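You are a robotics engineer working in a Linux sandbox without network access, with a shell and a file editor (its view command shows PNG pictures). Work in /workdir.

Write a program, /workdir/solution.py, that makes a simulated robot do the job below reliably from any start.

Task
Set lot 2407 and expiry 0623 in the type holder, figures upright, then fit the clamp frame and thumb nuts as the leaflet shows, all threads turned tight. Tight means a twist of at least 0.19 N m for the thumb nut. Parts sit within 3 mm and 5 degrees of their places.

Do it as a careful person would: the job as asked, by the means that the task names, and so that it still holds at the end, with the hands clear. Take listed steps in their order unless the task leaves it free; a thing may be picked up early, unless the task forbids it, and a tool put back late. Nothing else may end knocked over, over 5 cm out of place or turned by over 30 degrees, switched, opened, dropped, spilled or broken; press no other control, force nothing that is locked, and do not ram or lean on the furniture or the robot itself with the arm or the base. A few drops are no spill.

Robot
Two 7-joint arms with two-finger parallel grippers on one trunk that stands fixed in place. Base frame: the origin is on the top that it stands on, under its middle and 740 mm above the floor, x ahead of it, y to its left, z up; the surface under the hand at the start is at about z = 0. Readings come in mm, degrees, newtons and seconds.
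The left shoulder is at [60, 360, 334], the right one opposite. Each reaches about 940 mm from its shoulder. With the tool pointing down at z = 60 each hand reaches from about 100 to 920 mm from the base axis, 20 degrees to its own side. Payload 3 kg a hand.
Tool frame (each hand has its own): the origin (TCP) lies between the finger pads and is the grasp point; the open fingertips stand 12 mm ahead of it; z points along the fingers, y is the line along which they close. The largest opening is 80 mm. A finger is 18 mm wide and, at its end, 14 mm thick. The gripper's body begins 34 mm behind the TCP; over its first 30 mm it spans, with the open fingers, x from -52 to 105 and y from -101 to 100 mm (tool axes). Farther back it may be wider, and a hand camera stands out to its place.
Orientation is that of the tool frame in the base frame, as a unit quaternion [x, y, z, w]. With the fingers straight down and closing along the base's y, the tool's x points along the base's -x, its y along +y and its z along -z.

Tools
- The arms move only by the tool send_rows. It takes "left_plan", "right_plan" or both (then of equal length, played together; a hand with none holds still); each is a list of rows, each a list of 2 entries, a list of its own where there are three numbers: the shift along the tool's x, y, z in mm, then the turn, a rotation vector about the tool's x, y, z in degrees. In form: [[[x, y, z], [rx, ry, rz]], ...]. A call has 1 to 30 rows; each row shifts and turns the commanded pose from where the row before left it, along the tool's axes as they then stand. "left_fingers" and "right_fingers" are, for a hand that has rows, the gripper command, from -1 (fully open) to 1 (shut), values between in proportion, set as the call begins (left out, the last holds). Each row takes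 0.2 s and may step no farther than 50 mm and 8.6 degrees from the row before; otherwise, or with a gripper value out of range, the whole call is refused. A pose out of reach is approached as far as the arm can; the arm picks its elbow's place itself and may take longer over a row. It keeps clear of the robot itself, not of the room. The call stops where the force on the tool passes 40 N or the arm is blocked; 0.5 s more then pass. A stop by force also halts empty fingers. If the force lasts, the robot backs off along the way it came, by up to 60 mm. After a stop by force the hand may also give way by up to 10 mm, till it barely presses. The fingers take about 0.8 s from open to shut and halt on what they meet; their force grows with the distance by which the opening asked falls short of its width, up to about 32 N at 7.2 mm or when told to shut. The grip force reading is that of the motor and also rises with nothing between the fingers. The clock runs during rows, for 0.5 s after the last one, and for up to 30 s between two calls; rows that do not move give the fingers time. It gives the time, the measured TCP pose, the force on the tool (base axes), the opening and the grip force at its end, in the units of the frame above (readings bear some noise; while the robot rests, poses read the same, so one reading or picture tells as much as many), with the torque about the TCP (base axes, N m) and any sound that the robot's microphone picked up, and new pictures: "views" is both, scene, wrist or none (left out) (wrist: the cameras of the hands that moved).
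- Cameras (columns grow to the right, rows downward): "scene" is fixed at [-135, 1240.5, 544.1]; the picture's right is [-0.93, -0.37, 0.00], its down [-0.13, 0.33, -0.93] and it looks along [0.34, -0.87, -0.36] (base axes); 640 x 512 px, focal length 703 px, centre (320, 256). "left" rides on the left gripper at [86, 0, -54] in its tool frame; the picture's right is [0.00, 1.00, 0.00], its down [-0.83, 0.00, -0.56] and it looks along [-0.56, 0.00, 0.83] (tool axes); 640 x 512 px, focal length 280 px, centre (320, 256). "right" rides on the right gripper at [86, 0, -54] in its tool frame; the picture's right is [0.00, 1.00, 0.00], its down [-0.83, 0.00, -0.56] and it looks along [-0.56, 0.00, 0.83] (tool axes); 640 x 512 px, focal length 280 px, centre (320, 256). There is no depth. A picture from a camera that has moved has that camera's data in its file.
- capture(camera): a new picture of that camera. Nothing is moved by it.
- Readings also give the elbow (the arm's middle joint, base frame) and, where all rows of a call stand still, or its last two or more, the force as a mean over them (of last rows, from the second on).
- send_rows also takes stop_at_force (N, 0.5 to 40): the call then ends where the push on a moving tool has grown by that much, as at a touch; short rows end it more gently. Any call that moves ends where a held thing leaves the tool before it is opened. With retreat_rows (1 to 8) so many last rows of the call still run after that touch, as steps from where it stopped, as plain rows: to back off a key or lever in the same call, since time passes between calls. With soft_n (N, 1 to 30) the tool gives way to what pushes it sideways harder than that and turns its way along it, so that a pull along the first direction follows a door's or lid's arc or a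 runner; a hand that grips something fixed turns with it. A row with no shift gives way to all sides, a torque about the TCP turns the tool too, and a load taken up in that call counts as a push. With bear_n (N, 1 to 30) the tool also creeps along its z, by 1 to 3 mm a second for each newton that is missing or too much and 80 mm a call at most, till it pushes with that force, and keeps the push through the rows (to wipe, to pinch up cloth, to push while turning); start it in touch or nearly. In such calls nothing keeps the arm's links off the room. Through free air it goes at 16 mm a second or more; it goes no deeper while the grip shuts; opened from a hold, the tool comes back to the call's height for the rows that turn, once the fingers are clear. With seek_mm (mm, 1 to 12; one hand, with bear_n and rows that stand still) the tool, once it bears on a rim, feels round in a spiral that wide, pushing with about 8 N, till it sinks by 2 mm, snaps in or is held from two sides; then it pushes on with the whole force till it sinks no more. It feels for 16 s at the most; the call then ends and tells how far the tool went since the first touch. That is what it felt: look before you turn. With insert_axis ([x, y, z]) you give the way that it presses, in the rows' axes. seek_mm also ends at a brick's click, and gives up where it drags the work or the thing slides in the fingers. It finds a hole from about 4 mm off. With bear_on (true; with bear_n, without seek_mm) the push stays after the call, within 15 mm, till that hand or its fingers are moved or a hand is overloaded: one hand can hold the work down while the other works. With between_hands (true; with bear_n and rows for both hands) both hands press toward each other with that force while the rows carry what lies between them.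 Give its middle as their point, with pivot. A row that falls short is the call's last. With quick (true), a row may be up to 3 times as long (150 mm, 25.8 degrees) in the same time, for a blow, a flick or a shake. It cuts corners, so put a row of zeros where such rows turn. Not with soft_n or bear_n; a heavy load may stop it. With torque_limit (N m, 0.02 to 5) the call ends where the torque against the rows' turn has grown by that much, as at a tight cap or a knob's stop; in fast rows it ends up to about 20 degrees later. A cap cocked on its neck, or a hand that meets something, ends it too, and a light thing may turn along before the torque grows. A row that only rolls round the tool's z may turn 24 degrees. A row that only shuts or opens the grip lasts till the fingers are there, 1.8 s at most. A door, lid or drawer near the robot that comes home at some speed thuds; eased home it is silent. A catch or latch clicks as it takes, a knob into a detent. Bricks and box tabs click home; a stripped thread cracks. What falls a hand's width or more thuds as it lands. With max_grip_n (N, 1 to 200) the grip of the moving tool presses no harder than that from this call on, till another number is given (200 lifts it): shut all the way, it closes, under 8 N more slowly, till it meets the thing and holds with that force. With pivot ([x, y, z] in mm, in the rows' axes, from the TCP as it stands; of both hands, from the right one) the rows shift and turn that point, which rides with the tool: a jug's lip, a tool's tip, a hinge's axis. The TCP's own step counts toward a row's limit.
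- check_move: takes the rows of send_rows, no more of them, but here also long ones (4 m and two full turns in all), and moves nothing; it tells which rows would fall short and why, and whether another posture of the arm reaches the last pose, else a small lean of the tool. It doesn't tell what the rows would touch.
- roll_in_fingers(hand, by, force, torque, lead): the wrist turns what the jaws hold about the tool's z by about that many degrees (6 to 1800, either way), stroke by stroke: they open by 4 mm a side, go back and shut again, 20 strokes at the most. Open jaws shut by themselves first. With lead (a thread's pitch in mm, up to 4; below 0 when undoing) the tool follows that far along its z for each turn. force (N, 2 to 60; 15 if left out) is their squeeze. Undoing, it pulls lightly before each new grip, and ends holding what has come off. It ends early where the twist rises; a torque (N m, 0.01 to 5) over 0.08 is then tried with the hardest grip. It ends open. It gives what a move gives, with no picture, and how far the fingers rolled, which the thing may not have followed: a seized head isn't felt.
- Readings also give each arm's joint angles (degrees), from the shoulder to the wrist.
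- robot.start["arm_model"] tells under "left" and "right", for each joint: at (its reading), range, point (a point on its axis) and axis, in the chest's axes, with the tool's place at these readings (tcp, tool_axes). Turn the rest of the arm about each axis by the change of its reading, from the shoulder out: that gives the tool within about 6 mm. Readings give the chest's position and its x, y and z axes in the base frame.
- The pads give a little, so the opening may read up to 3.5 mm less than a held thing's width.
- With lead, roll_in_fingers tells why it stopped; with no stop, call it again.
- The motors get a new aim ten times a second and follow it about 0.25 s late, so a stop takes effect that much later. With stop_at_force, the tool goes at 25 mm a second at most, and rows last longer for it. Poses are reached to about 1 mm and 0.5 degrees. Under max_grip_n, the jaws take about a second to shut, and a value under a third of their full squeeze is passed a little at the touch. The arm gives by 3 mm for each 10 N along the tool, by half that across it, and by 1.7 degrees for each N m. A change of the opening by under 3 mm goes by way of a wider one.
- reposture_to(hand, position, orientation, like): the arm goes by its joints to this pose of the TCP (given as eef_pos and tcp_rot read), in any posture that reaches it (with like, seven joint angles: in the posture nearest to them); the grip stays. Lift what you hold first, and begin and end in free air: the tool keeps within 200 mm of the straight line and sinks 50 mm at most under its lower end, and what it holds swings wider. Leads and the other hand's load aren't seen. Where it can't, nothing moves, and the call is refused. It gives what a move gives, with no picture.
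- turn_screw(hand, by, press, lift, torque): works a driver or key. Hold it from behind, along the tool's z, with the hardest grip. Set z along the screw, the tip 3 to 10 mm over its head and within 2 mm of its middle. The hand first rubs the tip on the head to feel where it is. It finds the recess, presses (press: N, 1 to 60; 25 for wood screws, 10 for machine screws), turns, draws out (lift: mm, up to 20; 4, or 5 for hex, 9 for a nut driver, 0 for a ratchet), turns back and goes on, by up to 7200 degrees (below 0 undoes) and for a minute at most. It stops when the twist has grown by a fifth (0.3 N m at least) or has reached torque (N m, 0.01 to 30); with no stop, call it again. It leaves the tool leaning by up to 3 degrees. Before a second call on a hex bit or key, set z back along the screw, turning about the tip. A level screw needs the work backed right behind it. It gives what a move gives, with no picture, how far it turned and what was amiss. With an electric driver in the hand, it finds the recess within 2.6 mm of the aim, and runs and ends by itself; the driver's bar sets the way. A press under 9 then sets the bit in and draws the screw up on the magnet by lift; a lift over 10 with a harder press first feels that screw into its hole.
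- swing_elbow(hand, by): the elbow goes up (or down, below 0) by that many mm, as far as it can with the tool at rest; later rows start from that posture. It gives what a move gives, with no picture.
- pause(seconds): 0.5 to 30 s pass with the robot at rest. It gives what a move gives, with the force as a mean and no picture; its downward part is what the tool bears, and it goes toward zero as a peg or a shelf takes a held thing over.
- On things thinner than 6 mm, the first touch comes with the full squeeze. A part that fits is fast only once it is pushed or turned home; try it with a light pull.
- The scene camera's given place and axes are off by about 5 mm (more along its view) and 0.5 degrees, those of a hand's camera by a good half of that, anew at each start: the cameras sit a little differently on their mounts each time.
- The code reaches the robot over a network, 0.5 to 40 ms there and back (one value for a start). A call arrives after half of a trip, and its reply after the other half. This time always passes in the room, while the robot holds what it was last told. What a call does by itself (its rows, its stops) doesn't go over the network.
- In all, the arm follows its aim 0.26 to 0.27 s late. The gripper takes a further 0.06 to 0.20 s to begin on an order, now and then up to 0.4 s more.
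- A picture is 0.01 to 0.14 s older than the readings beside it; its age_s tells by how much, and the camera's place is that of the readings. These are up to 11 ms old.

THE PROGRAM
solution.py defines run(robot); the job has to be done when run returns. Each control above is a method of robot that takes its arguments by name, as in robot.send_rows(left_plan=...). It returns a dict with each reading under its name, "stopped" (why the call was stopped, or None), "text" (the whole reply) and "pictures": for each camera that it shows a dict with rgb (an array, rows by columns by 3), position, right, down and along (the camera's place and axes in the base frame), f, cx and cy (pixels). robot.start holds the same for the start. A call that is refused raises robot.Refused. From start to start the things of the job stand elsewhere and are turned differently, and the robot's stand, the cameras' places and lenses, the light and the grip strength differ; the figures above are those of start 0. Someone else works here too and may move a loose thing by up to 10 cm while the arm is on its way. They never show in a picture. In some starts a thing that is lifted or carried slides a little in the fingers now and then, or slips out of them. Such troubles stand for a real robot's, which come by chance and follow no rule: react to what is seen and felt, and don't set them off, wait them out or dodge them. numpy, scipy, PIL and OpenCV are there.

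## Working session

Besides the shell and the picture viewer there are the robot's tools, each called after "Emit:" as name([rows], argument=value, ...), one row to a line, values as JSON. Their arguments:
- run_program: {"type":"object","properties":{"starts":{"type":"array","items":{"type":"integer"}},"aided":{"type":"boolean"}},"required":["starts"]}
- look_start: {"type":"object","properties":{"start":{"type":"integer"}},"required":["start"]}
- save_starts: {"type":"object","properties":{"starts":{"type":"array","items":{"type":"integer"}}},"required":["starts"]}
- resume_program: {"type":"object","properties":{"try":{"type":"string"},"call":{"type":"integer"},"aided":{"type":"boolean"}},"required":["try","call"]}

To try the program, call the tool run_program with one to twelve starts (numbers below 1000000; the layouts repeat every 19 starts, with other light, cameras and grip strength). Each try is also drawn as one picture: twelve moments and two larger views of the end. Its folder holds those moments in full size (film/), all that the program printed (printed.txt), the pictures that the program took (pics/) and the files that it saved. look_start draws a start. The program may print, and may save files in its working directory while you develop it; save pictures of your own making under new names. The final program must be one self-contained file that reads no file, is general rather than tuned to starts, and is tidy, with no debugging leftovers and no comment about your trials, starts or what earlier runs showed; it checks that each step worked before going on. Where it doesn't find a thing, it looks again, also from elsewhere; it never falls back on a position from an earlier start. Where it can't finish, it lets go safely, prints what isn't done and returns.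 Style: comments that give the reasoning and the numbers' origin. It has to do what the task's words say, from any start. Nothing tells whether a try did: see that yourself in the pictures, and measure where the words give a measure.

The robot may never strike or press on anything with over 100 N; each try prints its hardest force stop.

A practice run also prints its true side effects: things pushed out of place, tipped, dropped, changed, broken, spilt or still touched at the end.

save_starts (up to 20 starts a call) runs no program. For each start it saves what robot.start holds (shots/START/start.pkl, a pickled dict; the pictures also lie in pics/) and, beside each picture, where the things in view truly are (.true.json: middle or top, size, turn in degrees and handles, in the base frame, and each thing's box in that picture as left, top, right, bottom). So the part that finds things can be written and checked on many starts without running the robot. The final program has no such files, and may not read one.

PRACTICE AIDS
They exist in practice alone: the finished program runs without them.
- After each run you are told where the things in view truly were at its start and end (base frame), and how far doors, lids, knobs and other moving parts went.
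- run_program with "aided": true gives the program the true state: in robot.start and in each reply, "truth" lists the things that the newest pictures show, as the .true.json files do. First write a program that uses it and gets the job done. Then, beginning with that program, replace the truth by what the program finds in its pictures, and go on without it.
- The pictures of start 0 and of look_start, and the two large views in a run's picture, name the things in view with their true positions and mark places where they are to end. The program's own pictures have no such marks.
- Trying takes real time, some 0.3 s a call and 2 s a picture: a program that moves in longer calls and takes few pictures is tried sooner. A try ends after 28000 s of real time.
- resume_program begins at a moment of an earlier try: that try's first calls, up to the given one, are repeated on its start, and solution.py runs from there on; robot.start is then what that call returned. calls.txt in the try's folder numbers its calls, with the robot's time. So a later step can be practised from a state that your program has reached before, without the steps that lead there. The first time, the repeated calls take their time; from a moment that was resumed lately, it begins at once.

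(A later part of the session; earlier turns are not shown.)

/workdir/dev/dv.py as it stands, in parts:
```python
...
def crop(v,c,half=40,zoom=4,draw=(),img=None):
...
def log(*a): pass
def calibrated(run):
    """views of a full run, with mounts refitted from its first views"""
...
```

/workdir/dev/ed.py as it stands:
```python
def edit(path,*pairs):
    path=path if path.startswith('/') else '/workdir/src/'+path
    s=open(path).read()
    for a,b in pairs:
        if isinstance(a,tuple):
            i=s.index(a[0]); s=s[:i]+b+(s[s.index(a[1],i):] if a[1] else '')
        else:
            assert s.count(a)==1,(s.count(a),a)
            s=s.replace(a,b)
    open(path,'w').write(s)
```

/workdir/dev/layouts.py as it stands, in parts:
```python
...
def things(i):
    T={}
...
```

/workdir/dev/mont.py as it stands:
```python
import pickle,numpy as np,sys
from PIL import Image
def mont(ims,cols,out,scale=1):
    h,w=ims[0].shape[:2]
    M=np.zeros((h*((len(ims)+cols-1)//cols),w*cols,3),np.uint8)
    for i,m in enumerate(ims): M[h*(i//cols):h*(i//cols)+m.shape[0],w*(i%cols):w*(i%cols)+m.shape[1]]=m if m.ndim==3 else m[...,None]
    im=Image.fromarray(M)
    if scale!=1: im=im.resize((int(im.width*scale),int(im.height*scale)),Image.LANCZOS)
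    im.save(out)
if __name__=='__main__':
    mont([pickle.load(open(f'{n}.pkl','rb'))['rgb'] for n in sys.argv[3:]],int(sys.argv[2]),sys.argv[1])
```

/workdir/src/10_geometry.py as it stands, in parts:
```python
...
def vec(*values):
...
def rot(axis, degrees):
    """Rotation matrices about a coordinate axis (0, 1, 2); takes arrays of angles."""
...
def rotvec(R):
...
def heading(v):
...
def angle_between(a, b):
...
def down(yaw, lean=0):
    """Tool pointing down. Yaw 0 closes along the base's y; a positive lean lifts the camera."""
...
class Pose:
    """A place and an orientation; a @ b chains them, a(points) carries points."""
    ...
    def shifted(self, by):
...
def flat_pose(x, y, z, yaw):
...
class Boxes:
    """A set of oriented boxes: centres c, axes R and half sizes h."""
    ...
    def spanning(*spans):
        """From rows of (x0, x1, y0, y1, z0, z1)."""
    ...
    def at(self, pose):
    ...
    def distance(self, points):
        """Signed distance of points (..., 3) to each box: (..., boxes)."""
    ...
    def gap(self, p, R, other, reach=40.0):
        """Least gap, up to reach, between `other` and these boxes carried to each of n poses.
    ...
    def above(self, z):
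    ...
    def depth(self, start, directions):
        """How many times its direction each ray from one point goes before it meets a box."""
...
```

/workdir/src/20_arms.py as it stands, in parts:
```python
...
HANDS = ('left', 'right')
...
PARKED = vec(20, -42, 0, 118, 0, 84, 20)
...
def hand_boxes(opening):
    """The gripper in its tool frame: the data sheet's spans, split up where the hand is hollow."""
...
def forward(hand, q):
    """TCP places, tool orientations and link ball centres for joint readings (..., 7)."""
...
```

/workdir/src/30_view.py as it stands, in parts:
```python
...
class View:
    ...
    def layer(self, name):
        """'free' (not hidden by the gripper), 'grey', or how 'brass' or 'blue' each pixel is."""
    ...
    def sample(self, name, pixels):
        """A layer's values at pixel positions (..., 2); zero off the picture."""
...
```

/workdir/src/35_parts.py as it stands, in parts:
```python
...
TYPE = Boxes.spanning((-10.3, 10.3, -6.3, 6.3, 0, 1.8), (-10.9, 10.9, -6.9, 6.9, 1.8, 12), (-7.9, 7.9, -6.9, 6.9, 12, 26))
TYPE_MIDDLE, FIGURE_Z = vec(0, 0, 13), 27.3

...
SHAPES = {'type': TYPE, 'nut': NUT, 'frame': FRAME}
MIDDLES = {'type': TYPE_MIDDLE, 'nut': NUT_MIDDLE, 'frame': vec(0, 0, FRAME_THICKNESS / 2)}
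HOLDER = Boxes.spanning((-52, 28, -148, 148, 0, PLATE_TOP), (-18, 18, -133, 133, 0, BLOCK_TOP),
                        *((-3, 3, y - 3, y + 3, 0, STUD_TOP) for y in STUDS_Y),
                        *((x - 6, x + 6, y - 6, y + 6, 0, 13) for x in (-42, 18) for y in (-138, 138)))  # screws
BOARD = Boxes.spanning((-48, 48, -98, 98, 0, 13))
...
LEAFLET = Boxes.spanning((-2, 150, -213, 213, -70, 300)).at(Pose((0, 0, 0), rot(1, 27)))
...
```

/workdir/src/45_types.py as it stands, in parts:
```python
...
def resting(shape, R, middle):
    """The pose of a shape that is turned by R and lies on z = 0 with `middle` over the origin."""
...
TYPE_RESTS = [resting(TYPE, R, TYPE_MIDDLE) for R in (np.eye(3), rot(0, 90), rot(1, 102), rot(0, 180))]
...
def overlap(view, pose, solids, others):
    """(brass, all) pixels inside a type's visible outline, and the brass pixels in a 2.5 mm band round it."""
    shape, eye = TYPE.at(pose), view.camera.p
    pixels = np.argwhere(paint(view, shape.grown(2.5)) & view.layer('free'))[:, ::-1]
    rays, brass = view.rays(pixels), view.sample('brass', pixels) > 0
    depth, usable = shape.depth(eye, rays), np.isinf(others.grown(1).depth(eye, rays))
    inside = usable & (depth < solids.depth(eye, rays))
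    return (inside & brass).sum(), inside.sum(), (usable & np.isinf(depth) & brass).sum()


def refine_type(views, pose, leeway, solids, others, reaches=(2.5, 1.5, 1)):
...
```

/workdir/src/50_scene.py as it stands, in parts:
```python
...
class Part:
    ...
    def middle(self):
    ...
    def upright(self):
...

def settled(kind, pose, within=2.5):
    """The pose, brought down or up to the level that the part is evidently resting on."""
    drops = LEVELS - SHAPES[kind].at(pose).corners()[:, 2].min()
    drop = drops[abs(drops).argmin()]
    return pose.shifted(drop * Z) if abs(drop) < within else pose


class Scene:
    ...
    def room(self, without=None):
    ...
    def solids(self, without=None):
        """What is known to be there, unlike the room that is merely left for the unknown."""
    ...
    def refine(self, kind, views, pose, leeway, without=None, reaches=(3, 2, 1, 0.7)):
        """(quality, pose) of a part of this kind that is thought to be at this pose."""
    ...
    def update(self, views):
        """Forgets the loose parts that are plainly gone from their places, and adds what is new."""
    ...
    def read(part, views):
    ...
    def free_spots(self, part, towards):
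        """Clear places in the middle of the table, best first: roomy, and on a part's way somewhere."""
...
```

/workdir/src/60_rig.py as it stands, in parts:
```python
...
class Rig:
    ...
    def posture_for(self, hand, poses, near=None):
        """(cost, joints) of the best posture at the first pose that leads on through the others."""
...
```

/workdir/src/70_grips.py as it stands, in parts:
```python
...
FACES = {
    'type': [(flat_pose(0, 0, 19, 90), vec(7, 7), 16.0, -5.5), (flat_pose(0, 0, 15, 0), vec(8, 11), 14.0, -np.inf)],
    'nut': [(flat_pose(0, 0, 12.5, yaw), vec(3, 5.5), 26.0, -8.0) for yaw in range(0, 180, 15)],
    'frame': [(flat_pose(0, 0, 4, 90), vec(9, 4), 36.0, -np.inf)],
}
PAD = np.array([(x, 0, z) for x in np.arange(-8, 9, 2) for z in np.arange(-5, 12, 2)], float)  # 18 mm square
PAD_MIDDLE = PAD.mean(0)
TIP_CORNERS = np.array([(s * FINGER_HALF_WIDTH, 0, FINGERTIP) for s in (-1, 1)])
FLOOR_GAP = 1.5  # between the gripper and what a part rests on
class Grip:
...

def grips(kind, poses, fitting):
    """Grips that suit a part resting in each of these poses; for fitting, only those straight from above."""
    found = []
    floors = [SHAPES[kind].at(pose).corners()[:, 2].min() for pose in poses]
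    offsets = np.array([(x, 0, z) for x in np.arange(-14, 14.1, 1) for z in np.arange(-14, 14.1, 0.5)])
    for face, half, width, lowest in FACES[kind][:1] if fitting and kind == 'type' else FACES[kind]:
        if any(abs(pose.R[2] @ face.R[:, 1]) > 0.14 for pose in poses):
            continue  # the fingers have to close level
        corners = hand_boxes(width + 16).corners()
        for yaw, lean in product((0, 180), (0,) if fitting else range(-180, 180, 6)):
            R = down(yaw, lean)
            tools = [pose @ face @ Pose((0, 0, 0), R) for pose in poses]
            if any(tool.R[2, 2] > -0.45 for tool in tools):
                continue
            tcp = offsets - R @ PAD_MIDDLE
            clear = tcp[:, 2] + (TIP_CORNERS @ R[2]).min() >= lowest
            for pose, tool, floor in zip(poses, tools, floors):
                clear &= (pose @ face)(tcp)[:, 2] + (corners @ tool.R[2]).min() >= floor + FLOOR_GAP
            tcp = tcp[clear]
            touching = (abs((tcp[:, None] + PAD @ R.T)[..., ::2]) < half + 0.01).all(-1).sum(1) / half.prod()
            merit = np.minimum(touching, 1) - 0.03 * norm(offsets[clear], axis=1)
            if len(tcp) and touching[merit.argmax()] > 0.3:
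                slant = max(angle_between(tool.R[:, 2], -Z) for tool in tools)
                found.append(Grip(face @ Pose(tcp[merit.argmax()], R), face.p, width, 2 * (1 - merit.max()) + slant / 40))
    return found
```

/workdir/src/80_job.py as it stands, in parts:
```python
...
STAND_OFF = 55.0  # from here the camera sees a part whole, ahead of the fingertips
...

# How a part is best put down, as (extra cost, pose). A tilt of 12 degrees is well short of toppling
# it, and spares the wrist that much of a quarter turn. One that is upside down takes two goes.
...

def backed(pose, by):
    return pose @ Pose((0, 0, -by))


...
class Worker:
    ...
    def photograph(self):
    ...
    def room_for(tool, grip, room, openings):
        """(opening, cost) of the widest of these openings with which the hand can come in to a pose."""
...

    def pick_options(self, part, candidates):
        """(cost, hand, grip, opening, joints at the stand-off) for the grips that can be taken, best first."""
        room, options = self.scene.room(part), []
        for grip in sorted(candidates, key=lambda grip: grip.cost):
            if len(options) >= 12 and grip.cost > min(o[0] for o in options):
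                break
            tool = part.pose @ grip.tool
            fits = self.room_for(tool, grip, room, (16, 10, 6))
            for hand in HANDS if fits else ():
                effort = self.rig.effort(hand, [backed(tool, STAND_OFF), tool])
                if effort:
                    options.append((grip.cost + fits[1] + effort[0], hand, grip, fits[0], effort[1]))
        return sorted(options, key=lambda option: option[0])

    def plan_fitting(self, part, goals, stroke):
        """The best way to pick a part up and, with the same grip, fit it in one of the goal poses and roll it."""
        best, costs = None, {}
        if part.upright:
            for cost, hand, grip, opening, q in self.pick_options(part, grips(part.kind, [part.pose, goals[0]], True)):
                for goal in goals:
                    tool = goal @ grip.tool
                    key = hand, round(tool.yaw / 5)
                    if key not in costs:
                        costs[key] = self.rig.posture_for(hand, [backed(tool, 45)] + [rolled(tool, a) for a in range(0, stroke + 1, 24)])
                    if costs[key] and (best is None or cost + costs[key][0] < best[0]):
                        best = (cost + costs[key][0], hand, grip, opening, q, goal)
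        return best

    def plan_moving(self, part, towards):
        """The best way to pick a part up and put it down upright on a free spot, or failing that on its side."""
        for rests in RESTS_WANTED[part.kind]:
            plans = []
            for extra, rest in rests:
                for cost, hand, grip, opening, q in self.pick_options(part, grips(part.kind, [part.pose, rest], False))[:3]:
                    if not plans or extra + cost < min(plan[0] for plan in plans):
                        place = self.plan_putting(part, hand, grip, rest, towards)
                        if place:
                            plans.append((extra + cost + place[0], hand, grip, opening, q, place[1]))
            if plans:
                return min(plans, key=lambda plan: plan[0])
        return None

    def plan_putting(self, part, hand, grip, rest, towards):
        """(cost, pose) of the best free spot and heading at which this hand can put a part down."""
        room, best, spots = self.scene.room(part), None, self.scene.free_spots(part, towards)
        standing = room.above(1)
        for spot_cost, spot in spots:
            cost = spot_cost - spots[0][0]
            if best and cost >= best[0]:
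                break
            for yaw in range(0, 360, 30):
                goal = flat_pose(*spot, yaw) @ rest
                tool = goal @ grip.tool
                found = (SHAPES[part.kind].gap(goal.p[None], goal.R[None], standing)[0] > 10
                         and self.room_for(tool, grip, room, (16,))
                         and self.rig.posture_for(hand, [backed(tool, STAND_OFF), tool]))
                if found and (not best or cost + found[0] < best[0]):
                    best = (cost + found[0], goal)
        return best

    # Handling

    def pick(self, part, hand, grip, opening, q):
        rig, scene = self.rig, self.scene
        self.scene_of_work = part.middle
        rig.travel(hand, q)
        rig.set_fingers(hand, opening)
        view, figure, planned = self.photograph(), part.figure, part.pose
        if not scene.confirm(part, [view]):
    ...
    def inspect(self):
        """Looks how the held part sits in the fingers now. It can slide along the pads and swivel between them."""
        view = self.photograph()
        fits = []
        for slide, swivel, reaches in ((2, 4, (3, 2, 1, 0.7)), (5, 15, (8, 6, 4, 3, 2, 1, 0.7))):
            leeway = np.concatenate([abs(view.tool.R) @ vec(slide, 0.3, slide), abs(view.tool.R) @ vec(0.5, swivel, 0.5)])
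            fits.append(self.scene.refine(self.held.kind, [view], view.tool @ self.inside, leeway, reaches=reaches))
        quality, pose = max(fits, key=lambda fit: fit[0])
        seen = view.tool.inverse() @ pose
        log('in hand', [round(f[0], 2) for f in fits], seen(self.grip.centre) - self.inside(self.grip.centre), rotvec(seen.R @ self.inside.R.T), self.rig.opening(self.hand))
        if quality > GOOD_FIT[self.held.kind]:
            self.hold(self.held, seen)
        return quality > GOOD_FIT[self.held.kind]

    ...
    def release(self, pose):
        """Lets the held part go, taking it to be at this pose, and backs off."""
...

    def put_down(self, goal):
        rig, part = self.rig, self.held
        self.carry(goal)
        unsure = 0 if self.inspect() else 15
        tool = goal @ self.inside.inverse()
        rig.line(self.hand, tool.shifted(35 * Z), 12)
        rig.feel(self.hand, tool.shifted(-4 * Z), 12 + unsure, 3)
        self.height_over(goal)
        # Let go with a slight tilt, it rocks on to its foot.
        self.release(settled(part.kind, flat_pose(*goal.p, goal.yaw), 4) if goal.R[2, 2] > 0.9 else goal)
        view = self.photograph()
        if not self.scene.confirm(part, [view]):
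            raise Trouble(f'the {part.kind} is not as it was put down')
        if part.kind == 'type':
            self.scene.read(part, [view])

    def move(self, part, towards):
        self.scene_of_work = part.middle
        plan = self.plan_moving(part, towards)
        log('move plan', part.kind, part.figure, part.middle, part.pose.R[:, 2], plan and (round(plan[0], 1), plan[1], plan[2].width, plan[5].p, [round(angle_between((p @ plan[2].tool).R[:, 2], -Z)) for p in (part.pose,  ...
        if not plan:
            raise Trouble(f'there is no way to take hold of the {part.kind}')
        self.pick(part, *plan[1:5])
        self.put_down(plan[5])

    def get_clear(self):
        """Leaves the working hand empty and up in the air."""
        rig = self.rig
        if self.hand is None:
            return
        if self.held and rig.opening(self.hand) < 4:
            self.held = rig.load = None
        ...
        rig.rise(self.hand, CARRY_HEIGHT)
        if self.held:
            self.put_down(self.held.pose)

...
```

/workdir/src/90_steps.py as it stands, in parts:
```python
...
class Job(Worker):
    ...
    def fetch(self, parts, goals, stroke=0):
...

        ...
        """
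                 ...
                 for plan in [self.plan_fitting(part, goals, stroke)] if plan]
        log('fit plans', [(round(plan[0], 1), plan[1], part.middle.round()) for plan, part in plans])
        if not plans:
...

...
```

```bash
cd /workdir/dev && grep -a -B1 "^confirm type None 0.6\|^confirm type 2 0.[56]\|^confirm type None 0.[13]" ../runs/018_start{1,2,0}/log.txt | cut -c1-100 | head -30; grep -a "move plan\|TROUBLE" ../runs/018_start0/log.txt | cut -c1-220| tail -8; python - <<'EOF'
from dv import *
V,H,n=calibrated('018_start2'); ims=[]
import re
L=open('../runs/018_start2/log.txt').read().split('\n')
idx=[int(L[i-1].split()[2]) for i,l in enumerate(L) if l.startswith('confirm type None 0.6')][:3]; print(idx)
for i in idx:
    v=V[i]; c=min((vec(*t['centre']) for t in v.truth if 'figure' in t['name']),key=lambda c:norm(c-v.tool((0,0,55))))
    ims+= [crop(v,c,45,4), crop(v,c,45,4,img=v.layer('brass')*150+v.layer('free')*100)]
mont(ims[::2]+ims[1::2],3,'/tmp/v/a.png')
EOF
```

```text
../runs/018_start1/log.txt-confirm nut None 0.73 [-1.11 -2.77  0.  ] -0.0
../runs/018_start1/log.txt:confirm type 2 0.68 [-2.64  1.15  0.  ] 0.5
--
../runs/018_start1/log.txt-#103 photo 25 left t237.4
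../runs/018_start1/log.txt:confirm type 2 0.55 [ 0.73 -1.35  0.  ] 0.3
--
../runs/018_start1/log.txt-confirm type None 0.79 [-0.07 -0.2   0.  ] 0.8
../runs/018_start1/log.txt:confirm type 2 0.62 [ 1.66 -2.03 -0.  ] 0.3
--
../runs/018_start1/log.txt-#126 photo 31 left t288.5
../runs/018_start1/log.txt:confirm type None 0.67 [-1.18  1.63  0.  ] 0.6
--
../runs/018_start2/log.txt-#67 photo 18 left t152.1
../runs/018_start2/log.txt:confirm type 2 0.69 [ 1.58 -2.13  0.  ] -0.2
--
../runs/018_start2/log.txt-#89 photo 24 left t199.4
../runs/018_start2/log.txt:confirm type None 0.64 [-0.52  0.48  0.  ] -1.4
--
../runs/018_start2/log.txt-#98 photo 27 left t222.4
../runs/018_start2/log.txt:confirm type None 0.66 [-0.49  0.72  0.  ] -0.7
--
../runs/018_start2/log.txt-#107 photo 30 left t245.4
../runs/018_start2/log.txt:confirm type None 0.67 [0.19 0.29 0.  ] -0.4
--
../runs/018_start2/log.txt-#116 photo 33 left t268.3
../runs/018_start2/log.txt:confirm type None 0.66 [-0.59 -0.46 -0.  ] -0.4
--
../runs/018_start2/log.txt-#125 photo 36 left t291.0
../runs/018_start2/log.txt:confirm type None 0.64 [0.26 0.59 0.  ] -2.4
--
TROUBLE the type is not where it was
TROUBLE the type does not go into its place
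TROUBLE in recovery: the type is not as it was put down
TROUBLE the type does not go into its place
TROUBLE in recovery: the type is not as it was put down
move plan type None [395.93 198.55   6.9 ] [ 0.59  0.81 -0.  ] (np.float64(1.4), 'right', 16.0, array([342. , 210. ,   6.9]), [0, 0])
TROUBLE stopped in row 3 (right hand): the held thing left the tool; the commanded pose is now the measured one
move plan type None [320.38 -16.47   6.9 ] [0.19 0.98 0.  ] (np.float64(1.6), 'right', 16.0, array([368. ,  30. ,   6.9]), [6, 6])
[24, 27, 30]
```

View /tmp/v/a.png

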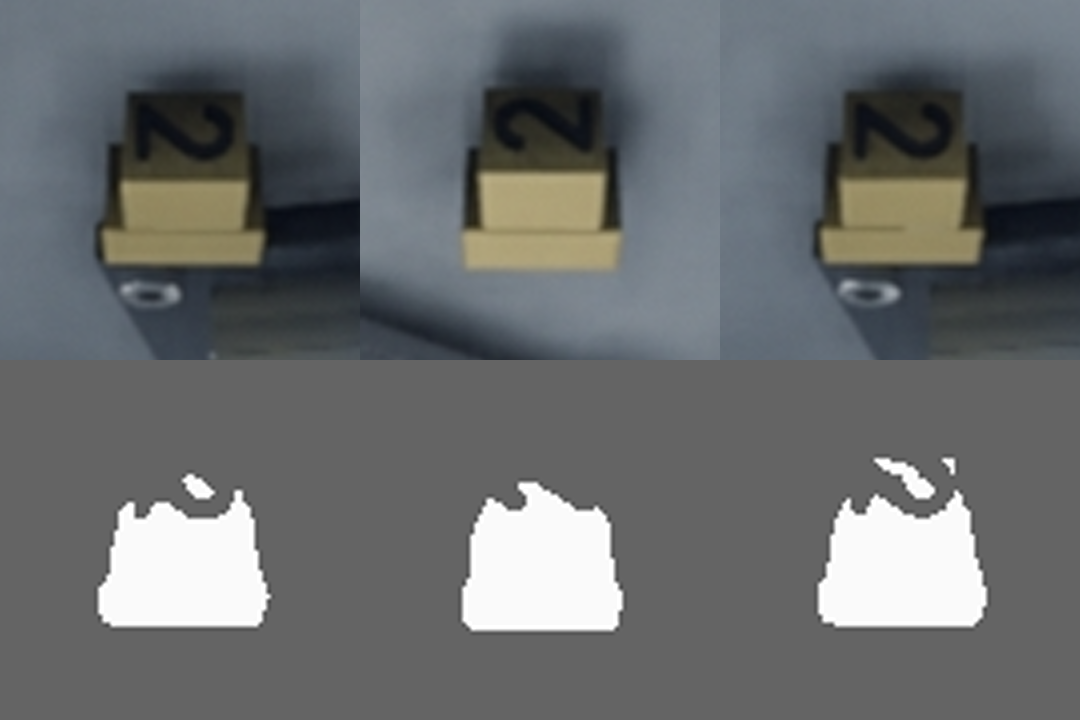

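```bash
cd /workdir && python - <<'EOF'
import sys; sys.path.insert(0,'/workdir/dev')
from ed import edit
edit('45_types.py',
("""    inside = usable & (depth < solids.depth(eye, rays))
""","""    inside = usable & (depth < solids.depth(eye, rays))
    # The figure is black, and in the shade the face round it is too dark to show its colour.
    brass |= (TYPE_FACE.at(pose).depth(eye, rays) < depth + 0.1) & (view.sample('grey', pixels) < 0.6)
"""),
("""    return (inside & brass).sum(), inside.sum(), (usable & np.isinf(depth) & brass).sum()""",
"""    return (inside & brass).sum(), inside.sum(), (usable & np.isinf(face) & np.isinf(depth) & brass).sum()"""),
("""    brass |= (TYPE_FACE.at(pose).depth(eye, rays) < depth + 0.1) & (view.sample('grey', pixels) < 0.6)
""","""    face = TYPE_FACE.at(pose).depth(eye, rays)
    brass |= (face < depth + 0.1) & (view.sample('grey', pixels) < 0.6)
"""))
edit('35_parts.py',("TYPE_MIDDLE, FIGURE_Z","TYPE_FACE = Boxes.spanning((-7.9, 7.9, -6.9, 6.9, 25.9, 28))\nTYPE_MIDDLE, FIGURE_Z"))
edit('80_job.py',
(("        \"\"\"Looks how the held part sits","        seen = view.tool"),'''        """Looks how far the held part has slid along the pads. False if it can't be made out."""
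        view = self.photograph()
        leeway = np.concatenate([abs(view.tool.R) @ vec(3, 0.3, 3), vec(0.1, 0.1, 0.1)])
        fits = [self.scene.refine(self.held.kind, [view], view.tool @ self.inside, leeway, reaches=reaches)
                for reaches in ((3, 2, 1, 0.7), (8, 5, 3, 2, 1, 0.7))]
        quality, pose = fits[fits[1][0] > fits[0][0] + 0.04]
'''),("[round(f[0], 2) for f in fits]","vec(*[f[0] for f in fits])"),("rotvec(seen.R @ self.inside.R.T), ",""),
("log('fit plans', [(round(plan[0], 1), plan[1], part.middle.round()) for plan, part in plans])",""))
edit('90_steps.py') 
EOF
sed -i "s/log('fit plans', .*/log('fit plans', *[f'{plan[0]:.1f} {plan[1]} {part.middle.round()}' for plan, part in plans])/" src/90_steps.py; git status >/dev/null 2>&1 || (git init -q . && printf 'runs\nshots\npics\nstart0\n__pycache__\n' > .gitignore); grep -n "in hand" src/80_job.py
```

```text
209:        log('in hand', [round(f[0], 2) for f in fits], seen(self.grip.centre) - self.inside(self.grip.centre), rotvec(seen.R @ self.inside.R.T), self.rig.opening(self.hand))Traceback (most recent call last):
  File "<stdin>", line 16, in <module>
  File "/workdir/dev/ed.py", line 8, in edit
    assert s.count(a)==1,(s.count(a),a)
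           ^^^^^^^^^^^^^
AssertionError: (0, "log('fit plans', [(round(plan[0], 1), plan[1], part.middle.round()) for plan, part in plans])")
bash: git: command not found
```

```bash
cd /workdir && python - <<'EOF'
import sys; sys.path.insert(0,'/workdir/dev')
from ed import edit
edit('80_job.py',
(("        \"\"\"Looks how the held part sits","        seen = view.tool"),'''        """Looks how far the held part has slid along the pads. False if it can't be made out."""
        view = self.photograph()
        leeway = np.concatenate([abs(view.tool.R) @ vec(3, 0.3, 3), vec(0.1, 0.1, 0.1)])
        fits = [self.scene.refine(self.held.kind, [view], view.tool @ self.inside, leeway, reaches=reaches)
                for reaches in ((3, 2, 1, 0.7), (8, 5, 3, 2, 1, 0.7))]
        quality, pose = fits[int(fits[1][0] > fits[0][0] + 0.04)]
'''),("[round(f[0], 2) for f in fits]","vec(*[f[0] for f in fits])"),("rotvec(seen.R @ self.inside.R.T), ",""))
EOF
cat >> dev/dv.py <<'EOF'
class FakeRobot:
    def __init__(s):
        s.start={}
        for h in HANDS:
            p,R,_=forward(h,PARKED); s.start.update({f'{h}_eef_pos':p,f'{h}_tcp_rot':Rotation.from_matrix(R).as_quat(),f'{h}_joint angles':PARKED,f'{h}_finger_gap':80})
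def fake_job(i):
    """a Job whose scene holds layout i's true fixed things"""
    import layouts
    job=Job(FakeRobot()); sc=job.scene; del sc.fixed['unknown']; T=layouts.things(i)
    for t in T:
        P=flat_pose(*t['centre'][:2],0,t['yaw']+90)
        if t['name']=='type board': sc.board=P; sc.fixed['board']=BOARD.at(P); sc.holder=P@Pose((-105,-275,0)); sc.fixed['holder']=HOLDER.at(sc.holder)
        if t['name']=='code leaflet': sc.fixed['leaflet']=LEAFLET.at(P@Pose((-68,0,0)))
        if t['name']=='blue clamp frame': sc.parts.append(Part('frame',P.shifted(14*Z)))
        if 'figure' in t['name'] and t['tilt']<5: sc.parts.append(Part('type',P.shifted((t['centre'][2]-14)*Z)))
        if t['name']=='thumb nut': sc.parts.append(Part('nut',P))
    return job,T
EOF
cd dev; cat > /tmp/stand.py <<'EOF'
import sys; sys.path.insert(0,'/workdir/dev')
from dv import *
import time
rng=np.random.default_rng(int(sys.argv[1]))
for n in range(int(sys.argv[2])):
    i=int(rng.choice([0,1,3,5,7,11,13,15])); job,T=fake_job(i); sc=job.scene
    while True:
        k=rng.choice([1,1,2,3]); part=Part('type',flat_pose(rng.uniform(130,470),sc.holder.p[1]+rng.uniform(-250,350),0,rng.uniform(0,360))@TYPE_RESTS[k])
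        if TYPE.gap(part.pose.p[None],part.pose.R[None],sc.room().above(1))[0]>12 and sc.fixed['leaflet'].distance(part.middle).min()>60: break
    sc.parts.append(part); t0=time.time(); out=f'{i} rest{k} {part.middle[:2].round()} {heading(part.pose.R[:,2]):.0f}:'
    for go in range(4):
        plan=job.plan_moving(part,sc.holder.p)
        if not plan: out+=' NONE'; break
        out+=f' [{plan[0]:.1f} {plan[1][0]} w{plan[2].width:.0f} {[round(angle_between((p@plan[2].tool).R[:,2],-Z)) for p in (part.pose,plan[5])]} tilt{angle_between(plan[5].R[:,2],Z):.0f} at {plan[5].p[:2].round()}]'
        part.pose=plan[5]
        if plan[5].R[2,2]>0.85: break
    print(out,f'{time.time()-t0:.0f}s',flush=True)
EOF
(timeout 280 python /tmp/stand.py 1 16 > /tmp/s1.txt &  timeout 280 python /tmp/stand.py 2 16 > /tmp/s2.txt; wait); cat /tmp/s1.txt /tmp/s2.txt
```

```text
5 rest1 [274. 247.] 57: [6.5 r w16 [18, 60] tilt12 at [208. 255.]] 0s
3 rest2 [139. 102.] -166: NONE 0s
7 rest1 [176.  42.] -17: [2.2 r w16 [0, 0] tilt90 at [329.   9.]] [6.5 r w16 [18, 60] tilt12 at [ 430. -138.]] 6s
7 rest1 [457. 235.] 105: [6.1 l w16 [24, 54] tilt12 at [430. 138.]] 1s
15 rest3 [185. 382.] 96: NONE 0s
3 rest2 [409.  60.] -77: NONE 0s
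13 rest3 [ 223. -246.] 142: NONE 0s
3 rest2 [404. 228.] 54: [4.9 l w14 [54, 36] tilt12 at [ 313. -105.]] 1s
11 rest3 [431. 296.] -2: NONE 0s
13 rest2 [202. 249.] 23: NONE 0s
13 rest3 [ 365. -143.] 53: NONE 0s
7 rest1 [259. 235.] 145: [2.2 r w16 [0, 0] tilt90 at [261. 264.]] [2.2 r w16 [0, 0] tilt90 at [261. 264.]] [2.2 r w16 [0, 0] tilt90 at [261. 264.]] [2.2 r w16 [0, 0] tilt90 at [261. 264.]] 8s
11 rest1 [425. 279.] -158: [7.1 r w16 [18, 60] tilt12 at [327. 269.]] 1s
5 rest1 [ 315. -132.] -91: [6.4 l w16 [30, 60] tilt0 at [ 265. -240.]] 0s
3 rest1 [273.  49.] 74: [6.7 r w16 [18, 60] tilt12 at [ 370. -162.]] 0s
5 rest1 [388. 108.] -120: [6.5 r w16 [18, 60] tilt12 at [ 268. -240.]] 1s
13 rest1 [231. 239.] -57: [8.9 l w16 [24, 54] tilt12 at [221. 422.]] 1s
3 rest2 [ 378. -237.] 20: NONE 0s
7 rest1 [459. 210.] 51: [2.1 l w16 [6, 6] tilt90 at [443. 135.]] [6.7 r w16 [30, 60] tilt0 at [ 430. -135.]] 3s
0 rest3 [238. 455.] 80: NONE 0s
13 rest2 [ 166. -187.] 73: NONE 0s
11 rest1 [279. 435.] 131: [5.0 l w16 [12, 12] tilt90 at [366. 218.]] [2.1 r w16 [0, 0] tilt90 at [348. 236.]] [5.0 l w16 [30, 48] tilt12 at [358. 225.]] 7s
13 rest3 [390.  -6.] -19: NONE 0s
7 rest1 [449. 250.] 117: [2.6 l w16 [0, 0] tilt90 at [417. 135.]] [1.8 l w16 [0, 0] tilt90 at [417. 135.]] [1.8 l w16 [0, 0] tilt90 at [417. 135.]] [1.8 l w16 [0, 0] tilt90 at [417. 135.]] 9s
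15 rest1 [147.  34.] 42: [2.2 r w16 [0, 0] tilt90 at [344.  98.]] [5.0 l w16 [36, 42] tilt12 at [358. 105.]] 3s
3 rest2 [ 280. -169.] -139: NONE 0s
0 rest2 [268. 485.] -142: NONE 0s
13 rest3 [ 373. -134.] 108: NONE 0s
7 rest1 [ 166. -198.] -124: [2.3 l w16 [6, 6] tilt90 at [ 383. -150.]] [6.8 l w16 [24, 54] tilt12 at [ 415. -177.]] 3s
13 rest3 [ 197. -211.] -151: NONE 0s
0 rest3 [439.  62.] 167: NONE 0s
1 rest1 [156. 147.] -75: [5.2 l w16 [30, 48] tilt12 at [358.  45.]] 2s
```

```bash
cd /workdir && python - <<'EOF'
import sys; sys.path.insert(0,'/workdir/dev')
from ed import edit
edit('70_grips.py',("vec(3, 5.5), 26.0, -8.0)","vec(3, 5.5), 26.0, -np.inf)"),
(("def grips(kind",None),'''def grips(kind, poses, fitting):
    """Grips that suit a part resting in each of these poses; for fitting, only those straight from above."""
    found = []
    floors = [SHAPES[kind].at(pose).corners()[:, 2].min() for pose in poses]
    offsets = np.array([(x, 0, z) for x in np.arange(-14, 14.1, 1) for z in np.arange(-14, 14.1, 0.5)])
    for face, half, width, lowest in FACES[kind][:1] if fitting and kind == 'type' else FACES[kind]:
        if any(abs(pose.R[2] @ face.R[:, 1]) > 0.14 for pose in poses):
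            continue  # the fingers have to close level
        corners = hand_boxes(width + 16).corners()
        for yaw, lean in product((0, 180), (0,) if fitting else range(-180, 180, 5)):
            R = down(yaw, lean)
            tools = [pose @ face @ Pose((0, 0, 0), R) for pose in poses]
            if any(tool.R[2, 2] > -0.45 for tool in tools):
                continue
            tcp = offsets - R @ PAD_MIDDLE
            clear = tcp[:, 2] + (TIP_CORNERS @ R[2]).min() >= lowest
            for pose, tool, floor in zip(poses, tools, floors):
                clear &= (pose @ face)(tcp)[:, 2] + (corners @ tool.R[2]).min() >= floor + FLOOR_GAP
            tcp = tcp[clear]
            touching = (abs((tcp[:, None] + PAD @ R.T)[..., ::2]) < half + 0.01).all(-1).sum(1) / half.prod()
            merit = np.minimum(touching, 1) - 0.03 * norm(offsets[clear], axis=1)
            if len(tcp) and touching[merit.argmax()] > 0.3:
                slant = max(angle_between(tool.R[:, 2], -Z) for tool in tools)
                found.append(Grip(face @ Pose(tcp[merit.argmax()], R), face.p, width, 2 * (1 - merit.max()) + slant / 40))
    return found


class Rest:
    """A way to put a part down: it is let go tipped by `tilt` about an axis, and rocks from there into `pose`."""

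    def __init__(self, kind, pose, axis=0, tilt=0):
        self.pose, self.cost = pose, abs(tilt) / 15
        tipped, corners = Pose((0, 0, 0), rot(axis, tilt)) @ pose, SHAPES[kind].corners()
        edge = corners[tipped(corners)[:, 2].argmin()]
        self.let_go = tipped.shifted(pose(edge) * (1, 1, 0) - tipped(edge))


def rests(kind, R, tilts):
    pose = resting(SHAPES[kind], R, MIDDLES[kind])
    return [Rest(kind, pose)] + [Rest(kind, pose, axis, s * tilt) for axis, tilt in tilts for s in (-1, 1)]


# Near the table the hand can only swing through about 85 degrees, so parts are let go a little
# short of upright. A type would topple beyond 28 degrees about x or 40 about y, a nut beyond 31.
UPRIGHT = {'type': rests('type', np.eye(3), ((0, 10), (0, 19), (1, 20), (1, 30))),
           'nut': rests('nut', np.eye(3), ((0, 10), (0, 20))),
           'frame': rests('frame', np.eye(3), ())}
# The halfway house for a part that is upside down.
ON_ITS_SIDE = {'type': rests('type', rot(0, 90), ((0, 25),)) + rests('type', rot(0, -90), ((0, 25),)),
               'nut': rests('nut', rot(0, 90), ((0, 16),)),
               'frame': []}


'''))
edit('80_job.py',
(("# How a part is best put down","def backed"),"\n"),
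(("    def plan_moving(self","    # Handling"),'''    def plan_moving(self, part, towards):
        """The best way to pick a part up and put it down upright on a free spot.

        Failing that, it is laid where it can be stood up from: on its side, or just as it lies now.
        """
        as_it_lies = Rest(part.kind, resting(SHAPES[part.kind], part.pose.R, MIDDLES[part.kind]))
        for choice in (UPRIGHT[part.kind], ON_ITS_SIDE[part.kind] + [as_it_lies]):
            plans = []
            for rest in choice:
                next_grips = None if choice is UPRIGHT[part.kind] else self.righting_grips(part.kind, rest.pose)
                options = self.pick_options(part, grips(part.kind, [part.pose, rest.let_go], False))
                for cost, hand, grip, opening, q in options[:6]:
                    if not plans or rest.cost + cost < min(plan[0] for plan in plans):
                        place = self.plan_putting(part, hand, grip, rest, towards, next_grips)
                        if place:
                            plans.append((rest.cost + cost + place[0], hand, grip, opening, q, place[1], rest))
            if plans:
                return min(plans, key=lambda plan: plan[0])
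        return None

    @staticmethod
    def righting_grips(kind, pose):
        found = [grip for rest in UPRIGHT[kind] for grip in grips(kind, [pose, rest.let_go], False)]
        return sorted(found, key=lambda grip: grip.cost)[:4]

    def plan_putting(self, part, hand, grip, rest, towards, next_grips):
        """(cost, pose) of the best free spot and heading at which this hand can put a part down.

        With next_grips, only where one of these can be taken afterwards.
        """
        room, best, spots = self.scene.room(part), None, self.scene.free_spots(part, towards)
        standing = room.above(1)
        for spot_cost, spot in spots:
            cost = spot_cost - spots[0][0]
            if best and cost >= best[0]:
                break
            for place in (flat_pose(*spot, yaw) for yaw in range(0, 360, 30)):
                goal = place @ rest.let_go
                tool = goal @ grip.tool
                found = (SHAPES[part.kind].gap(goal.p[None], goal.R[None], standing)[0] > 10
                         and self.room_for(tool, grip, room, (16,))
                         and self.rig.posture_for(hand, [backed(tool, STAND_OFF), tool]))
                if found and (not best or cost + found[0] < best[0]):
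                    if next_grips is None or self.pick_options(part, next_grips, place @ rest.pose):
                        best = (cost + found[0], place)
        return best

'''),
("def pick_options(self, part, candidates):","def pick_options(self, part, candidates, pose=None):"),
("""            tool = part.pose @ grip.tool
            fits""","""            tool = (pose or part.pose) @ grip.tool
            fits"""),
("    def put_down(self, goal):\n","    def put_down(self, goal, comes_to_rest):\n"),
("""        # Let go with a slight tilt, it rocks on to its foot.
        self.release(settled(part.kind, flat_pose(*goal.p, goal.yaw), 4) if goal.R[2, 2] > 0.9 else goal)
""","""        self.release(comes_to_rest)
"""),
("for p in (part.pose, plan[5])]))","for p in (part.pose, plan[5] @ plan[6].let_go)], round(angle_between(plan[6].let_go.R[:, 2], Z))))"),
("        self.put_down(plan[5])","        place, rest = plan[5:]\n        self.put_down(place @ rest.let_go, place @ rest.pose)"),
("self.put_down(self.held.pose)","self.put_down(self.held.pose, self.held.pose)"))
edit('50_scene.py',("def settled(kind, pose, within=2.5):","def settled(kind, pose):"),("if abs(drop) < within else","if abs(drop) < 2.5 else"))
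EOF
cd dev; python - <<'EOF'
s=open('/tmp/stand.py').read()
s=s.replace("for p in (part.pose,plan[5])]} tilt{angle_between(plan[5].R[:,2],Z):.0f}","for p in (part.pose,plan[5]@plan[6].let_go)]} tilt{angle_between(plan[6].let_go.R[:,2],Z):.0f}").replace("part.pose=plan[5]","part.pose=plan[5]@plan[6].pose").replace("if plan[5].R[2,2]>0.85","if part.upright")
open('/tmp/stand.py','w').write(s)
EOF
(timeout 400 python /tmp/stand.py 1 16 > /tmp/s1.txt &  timeout 400 python /tmp/stand.py 2 16 > /tmp/s2.txt; wait); cat /tmp/s1.txt /tmp/s2.txt
```

```text
5 rest1 [274. 247.] 57: [5.4 r w16 [25, 46] tilt19 at [250. 225.]] 1s
3 rest2 [139. 102.] -166: [9.0 r w14 [17, 55] tilt30 at [ 355. -135.]] 1s
7 rest1 [176.  42.] -17: [5.5 r w16 [15, 56] tilt19 at [ 370. -150.]] 1s
7 rest1 [457. 235.] 105: [5.8 l w16 [25, 46] tilt19 at [250. 270.]] 1s
15 rest3 [185. 382.] 96: NONE 3s
3 rest2 [409.  60.] -77: [5.5 l w14 [22, 50] tilt30 at [ 370. -105.]] 1s
13 rest3 [ 223. -246.] 142: [7.0 l w16 [30, 35] tilt115 at [370. -60.]] [5.9 l w16 [25, 46] tilt19 at [370. -60.]] 17s
3 rest2 [404. 228.] 54: [4.4 l w14 [47, 35] tilt20 at [ 310. -105.]] 1s
11 rest3 [431. 296.] -2: [5.3 l w16 [30, 35] tilt115 at [340. 165.]] [6.8 r w16 [10, 61] tilt19 at [ 400. -135.]] 29s
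13 rest2 [202. 249.] 23: NONE 1s
13 rest3 [ 365. -143.] 53: [4.8 r w16 [35, 30] tilt115 at [370. -60.]] [5.8 l w16 [30, 41] tilt19 at [370. -60.]] 31s
7 rest1 [259. 235.] 145: [11.2 l w16 [10, 61] tilt19 at [205. 360.]] 1s
11 rest1 [425. 279.] -158: [7.0 r w16 [20, 60] tilt10 at [325. 270.]] 2s
5 rest1 [ 315. -132.] -91: [6.4 l w16 [30, 60] tilt0 at [ 265. -240.]] 2s
3 rest1 [273.  49.] 74: [6.2 r w16 [20, 51] tilt19 at [ 310. -105.]] 1s
5 rest1 [388. 108.] -120: [5.4 r w16 [25, 46] tilt19 at [355. 120.]] 3s
13 rest1 [231. 239.] -57: [7.5 r w16 [20, 51] tilt19 at [220. 270.]] 2s
3 rest2 [ 378. -237.] 20: [1.5 r w14 [2, 2] tilt102 at [ 370. -180.]] [5.3 r w14 [22, 50] tilt30 at [ 370. -180.]] 8s
7 rest1 [459. 210.] 51: [2.1 l w16 [5, 5] tilt90 at [430. 135.]] [5.6 r w16 [30, 41] tilt19 at [430. 135.]] 13s
0 rest3 [238. 455.] 80: [6.3 l w16 [35, 30] tilt115 at [340. 255.]] [7.0 r w16 [10, 61] tilt19 at [ 295. -120.]] 16s
13 rest2 [ 166. -187.] 73: [7.9 l w14 [17, 55] tilt30 at [ 190. -225.]] 0s
11 rest1 [279. 435.] 131: [5.0 l w16 [10, 10] tilt90 at [355. 225.]] [8.7 r w16 [10, 61] tilt19 at [250. -60.]] 26s
13 rest3 [390.  -6.] -19: [5.3 r w16 [30, 35] tilt115 at [370. -60.]] [7.0 r w16 [10, 61] tilt19 at [ 415. -300.]] 31s
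7 rest1 [449. 250.] 117: [8.1 l w16 [10, 61] tilt19 at [250. 390.]] 1s
15 rest1 [147.  34.] 42: [5.6 r w16 [15, 56] tilt19 at [355. -75.]] 1s
3 rest2 [ 280. -169.] -139: [3.7 r w14 [33, 33] tilt102 at [ 355. -150.]] [5.8 l w14 [32, 40] tilt30 at [ 325. -135.]] 7s
0 rest2 [268. 485.] -142: [3.6 l w14 [23, 23] tilt102 at [340. 255.]] [7.7 l w14 [22, 50] tilt30 at [220. 420.]] 14s
13 rest3 [ 373. -134.] 108: [4.9 r w16 [35, 30] tilt115 at [370. -60.]] [7.0 r w16 [10, 61] tilt19 at [ 415. -300.]] 27s
7 rest1 [ 166. -198.] -124: [2.3 l w16 [5, 5] tilt90 at [ 370. -150.]] [5.6 l w16 [30, 41] tilt19 at [ 370. -150.]] 10s
13 rest3 [ 197. -211.] -151: [6.3 l w16 [20, 45] tilt115 at [ 250. -225.]] [6.1 l w16 [30, 41] tilt19 at [ 235. -285.]] 20s
0 rest3 [439.  62.] 167: [5.4 r w16 [30, 35] tilt115 at [400.  45.]] [5.7 r w16 [25, 46] tilt19 at [355. -30.]] 46s
1 rest1 [156. 147.] -75: [4.9 l w16 [30, 50] tilt10 at [355.  45.]] 3s
```

```bash
cd /workdir && ls && ls src dev runs | head -80 && wc -l src/*.py && cat build.sh
```

```text
build.sh
dev
pics
runs
shots
show_truth.py
solution.py
src
start0
dev:
cal1.npy
calib.py
cmp.py
core.py
debug.py
dv.py
ed.py
exp1.py
exp2.py
exp3.py
fit_holder.py
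full.py
gather.py
layouts.py
lib0.py
meas.py
mont.py
probe.py
vis0.py

runs:
002_start1
003_start1
004_start1
005_start1
006_start1
007_start0
008_start0
009_start0
010_start10
010_start11
010_start13
010_start16
010_start17
010_start3
010_start5
010_start6
011_start1
012_start1
013_start1
014_start1
015_start1
016_start1
017_start1
018_start0
018_start1
018_start13
018_start2

src:
00_head.py
10_geometry.py
20_arms.py
30_view.py
35_parts.py
40_finding.py
45_types.py
48_nuts.py
50_scene.py
60_rig.py
70_grips.py
80_job.py
90_steps.py
   11 src/00_head.py
  163 src/10_geometry.py
  128 src/20_arms.py
   79 src/30_view.py
   43 src/35_parts.py
  136 src/40_finding.py
  168 src/45_types.py
   41 src/48_nuts.py
  221 src/50_scene.py
  267 src/60_rig.py
   78 src/70_grips.py
  286 src/80_job.py
  266 src/90_steps.py
 1887 total
#!/bin/bash
cd /workdir; if [ -n "$1" ]; then cat src/*.py dev/debug.py dev/$1.py > solution.py; else cat src/*.py > solution.py; fi; python -c "compile(open('solution.py').read(),'s','exec')"
```

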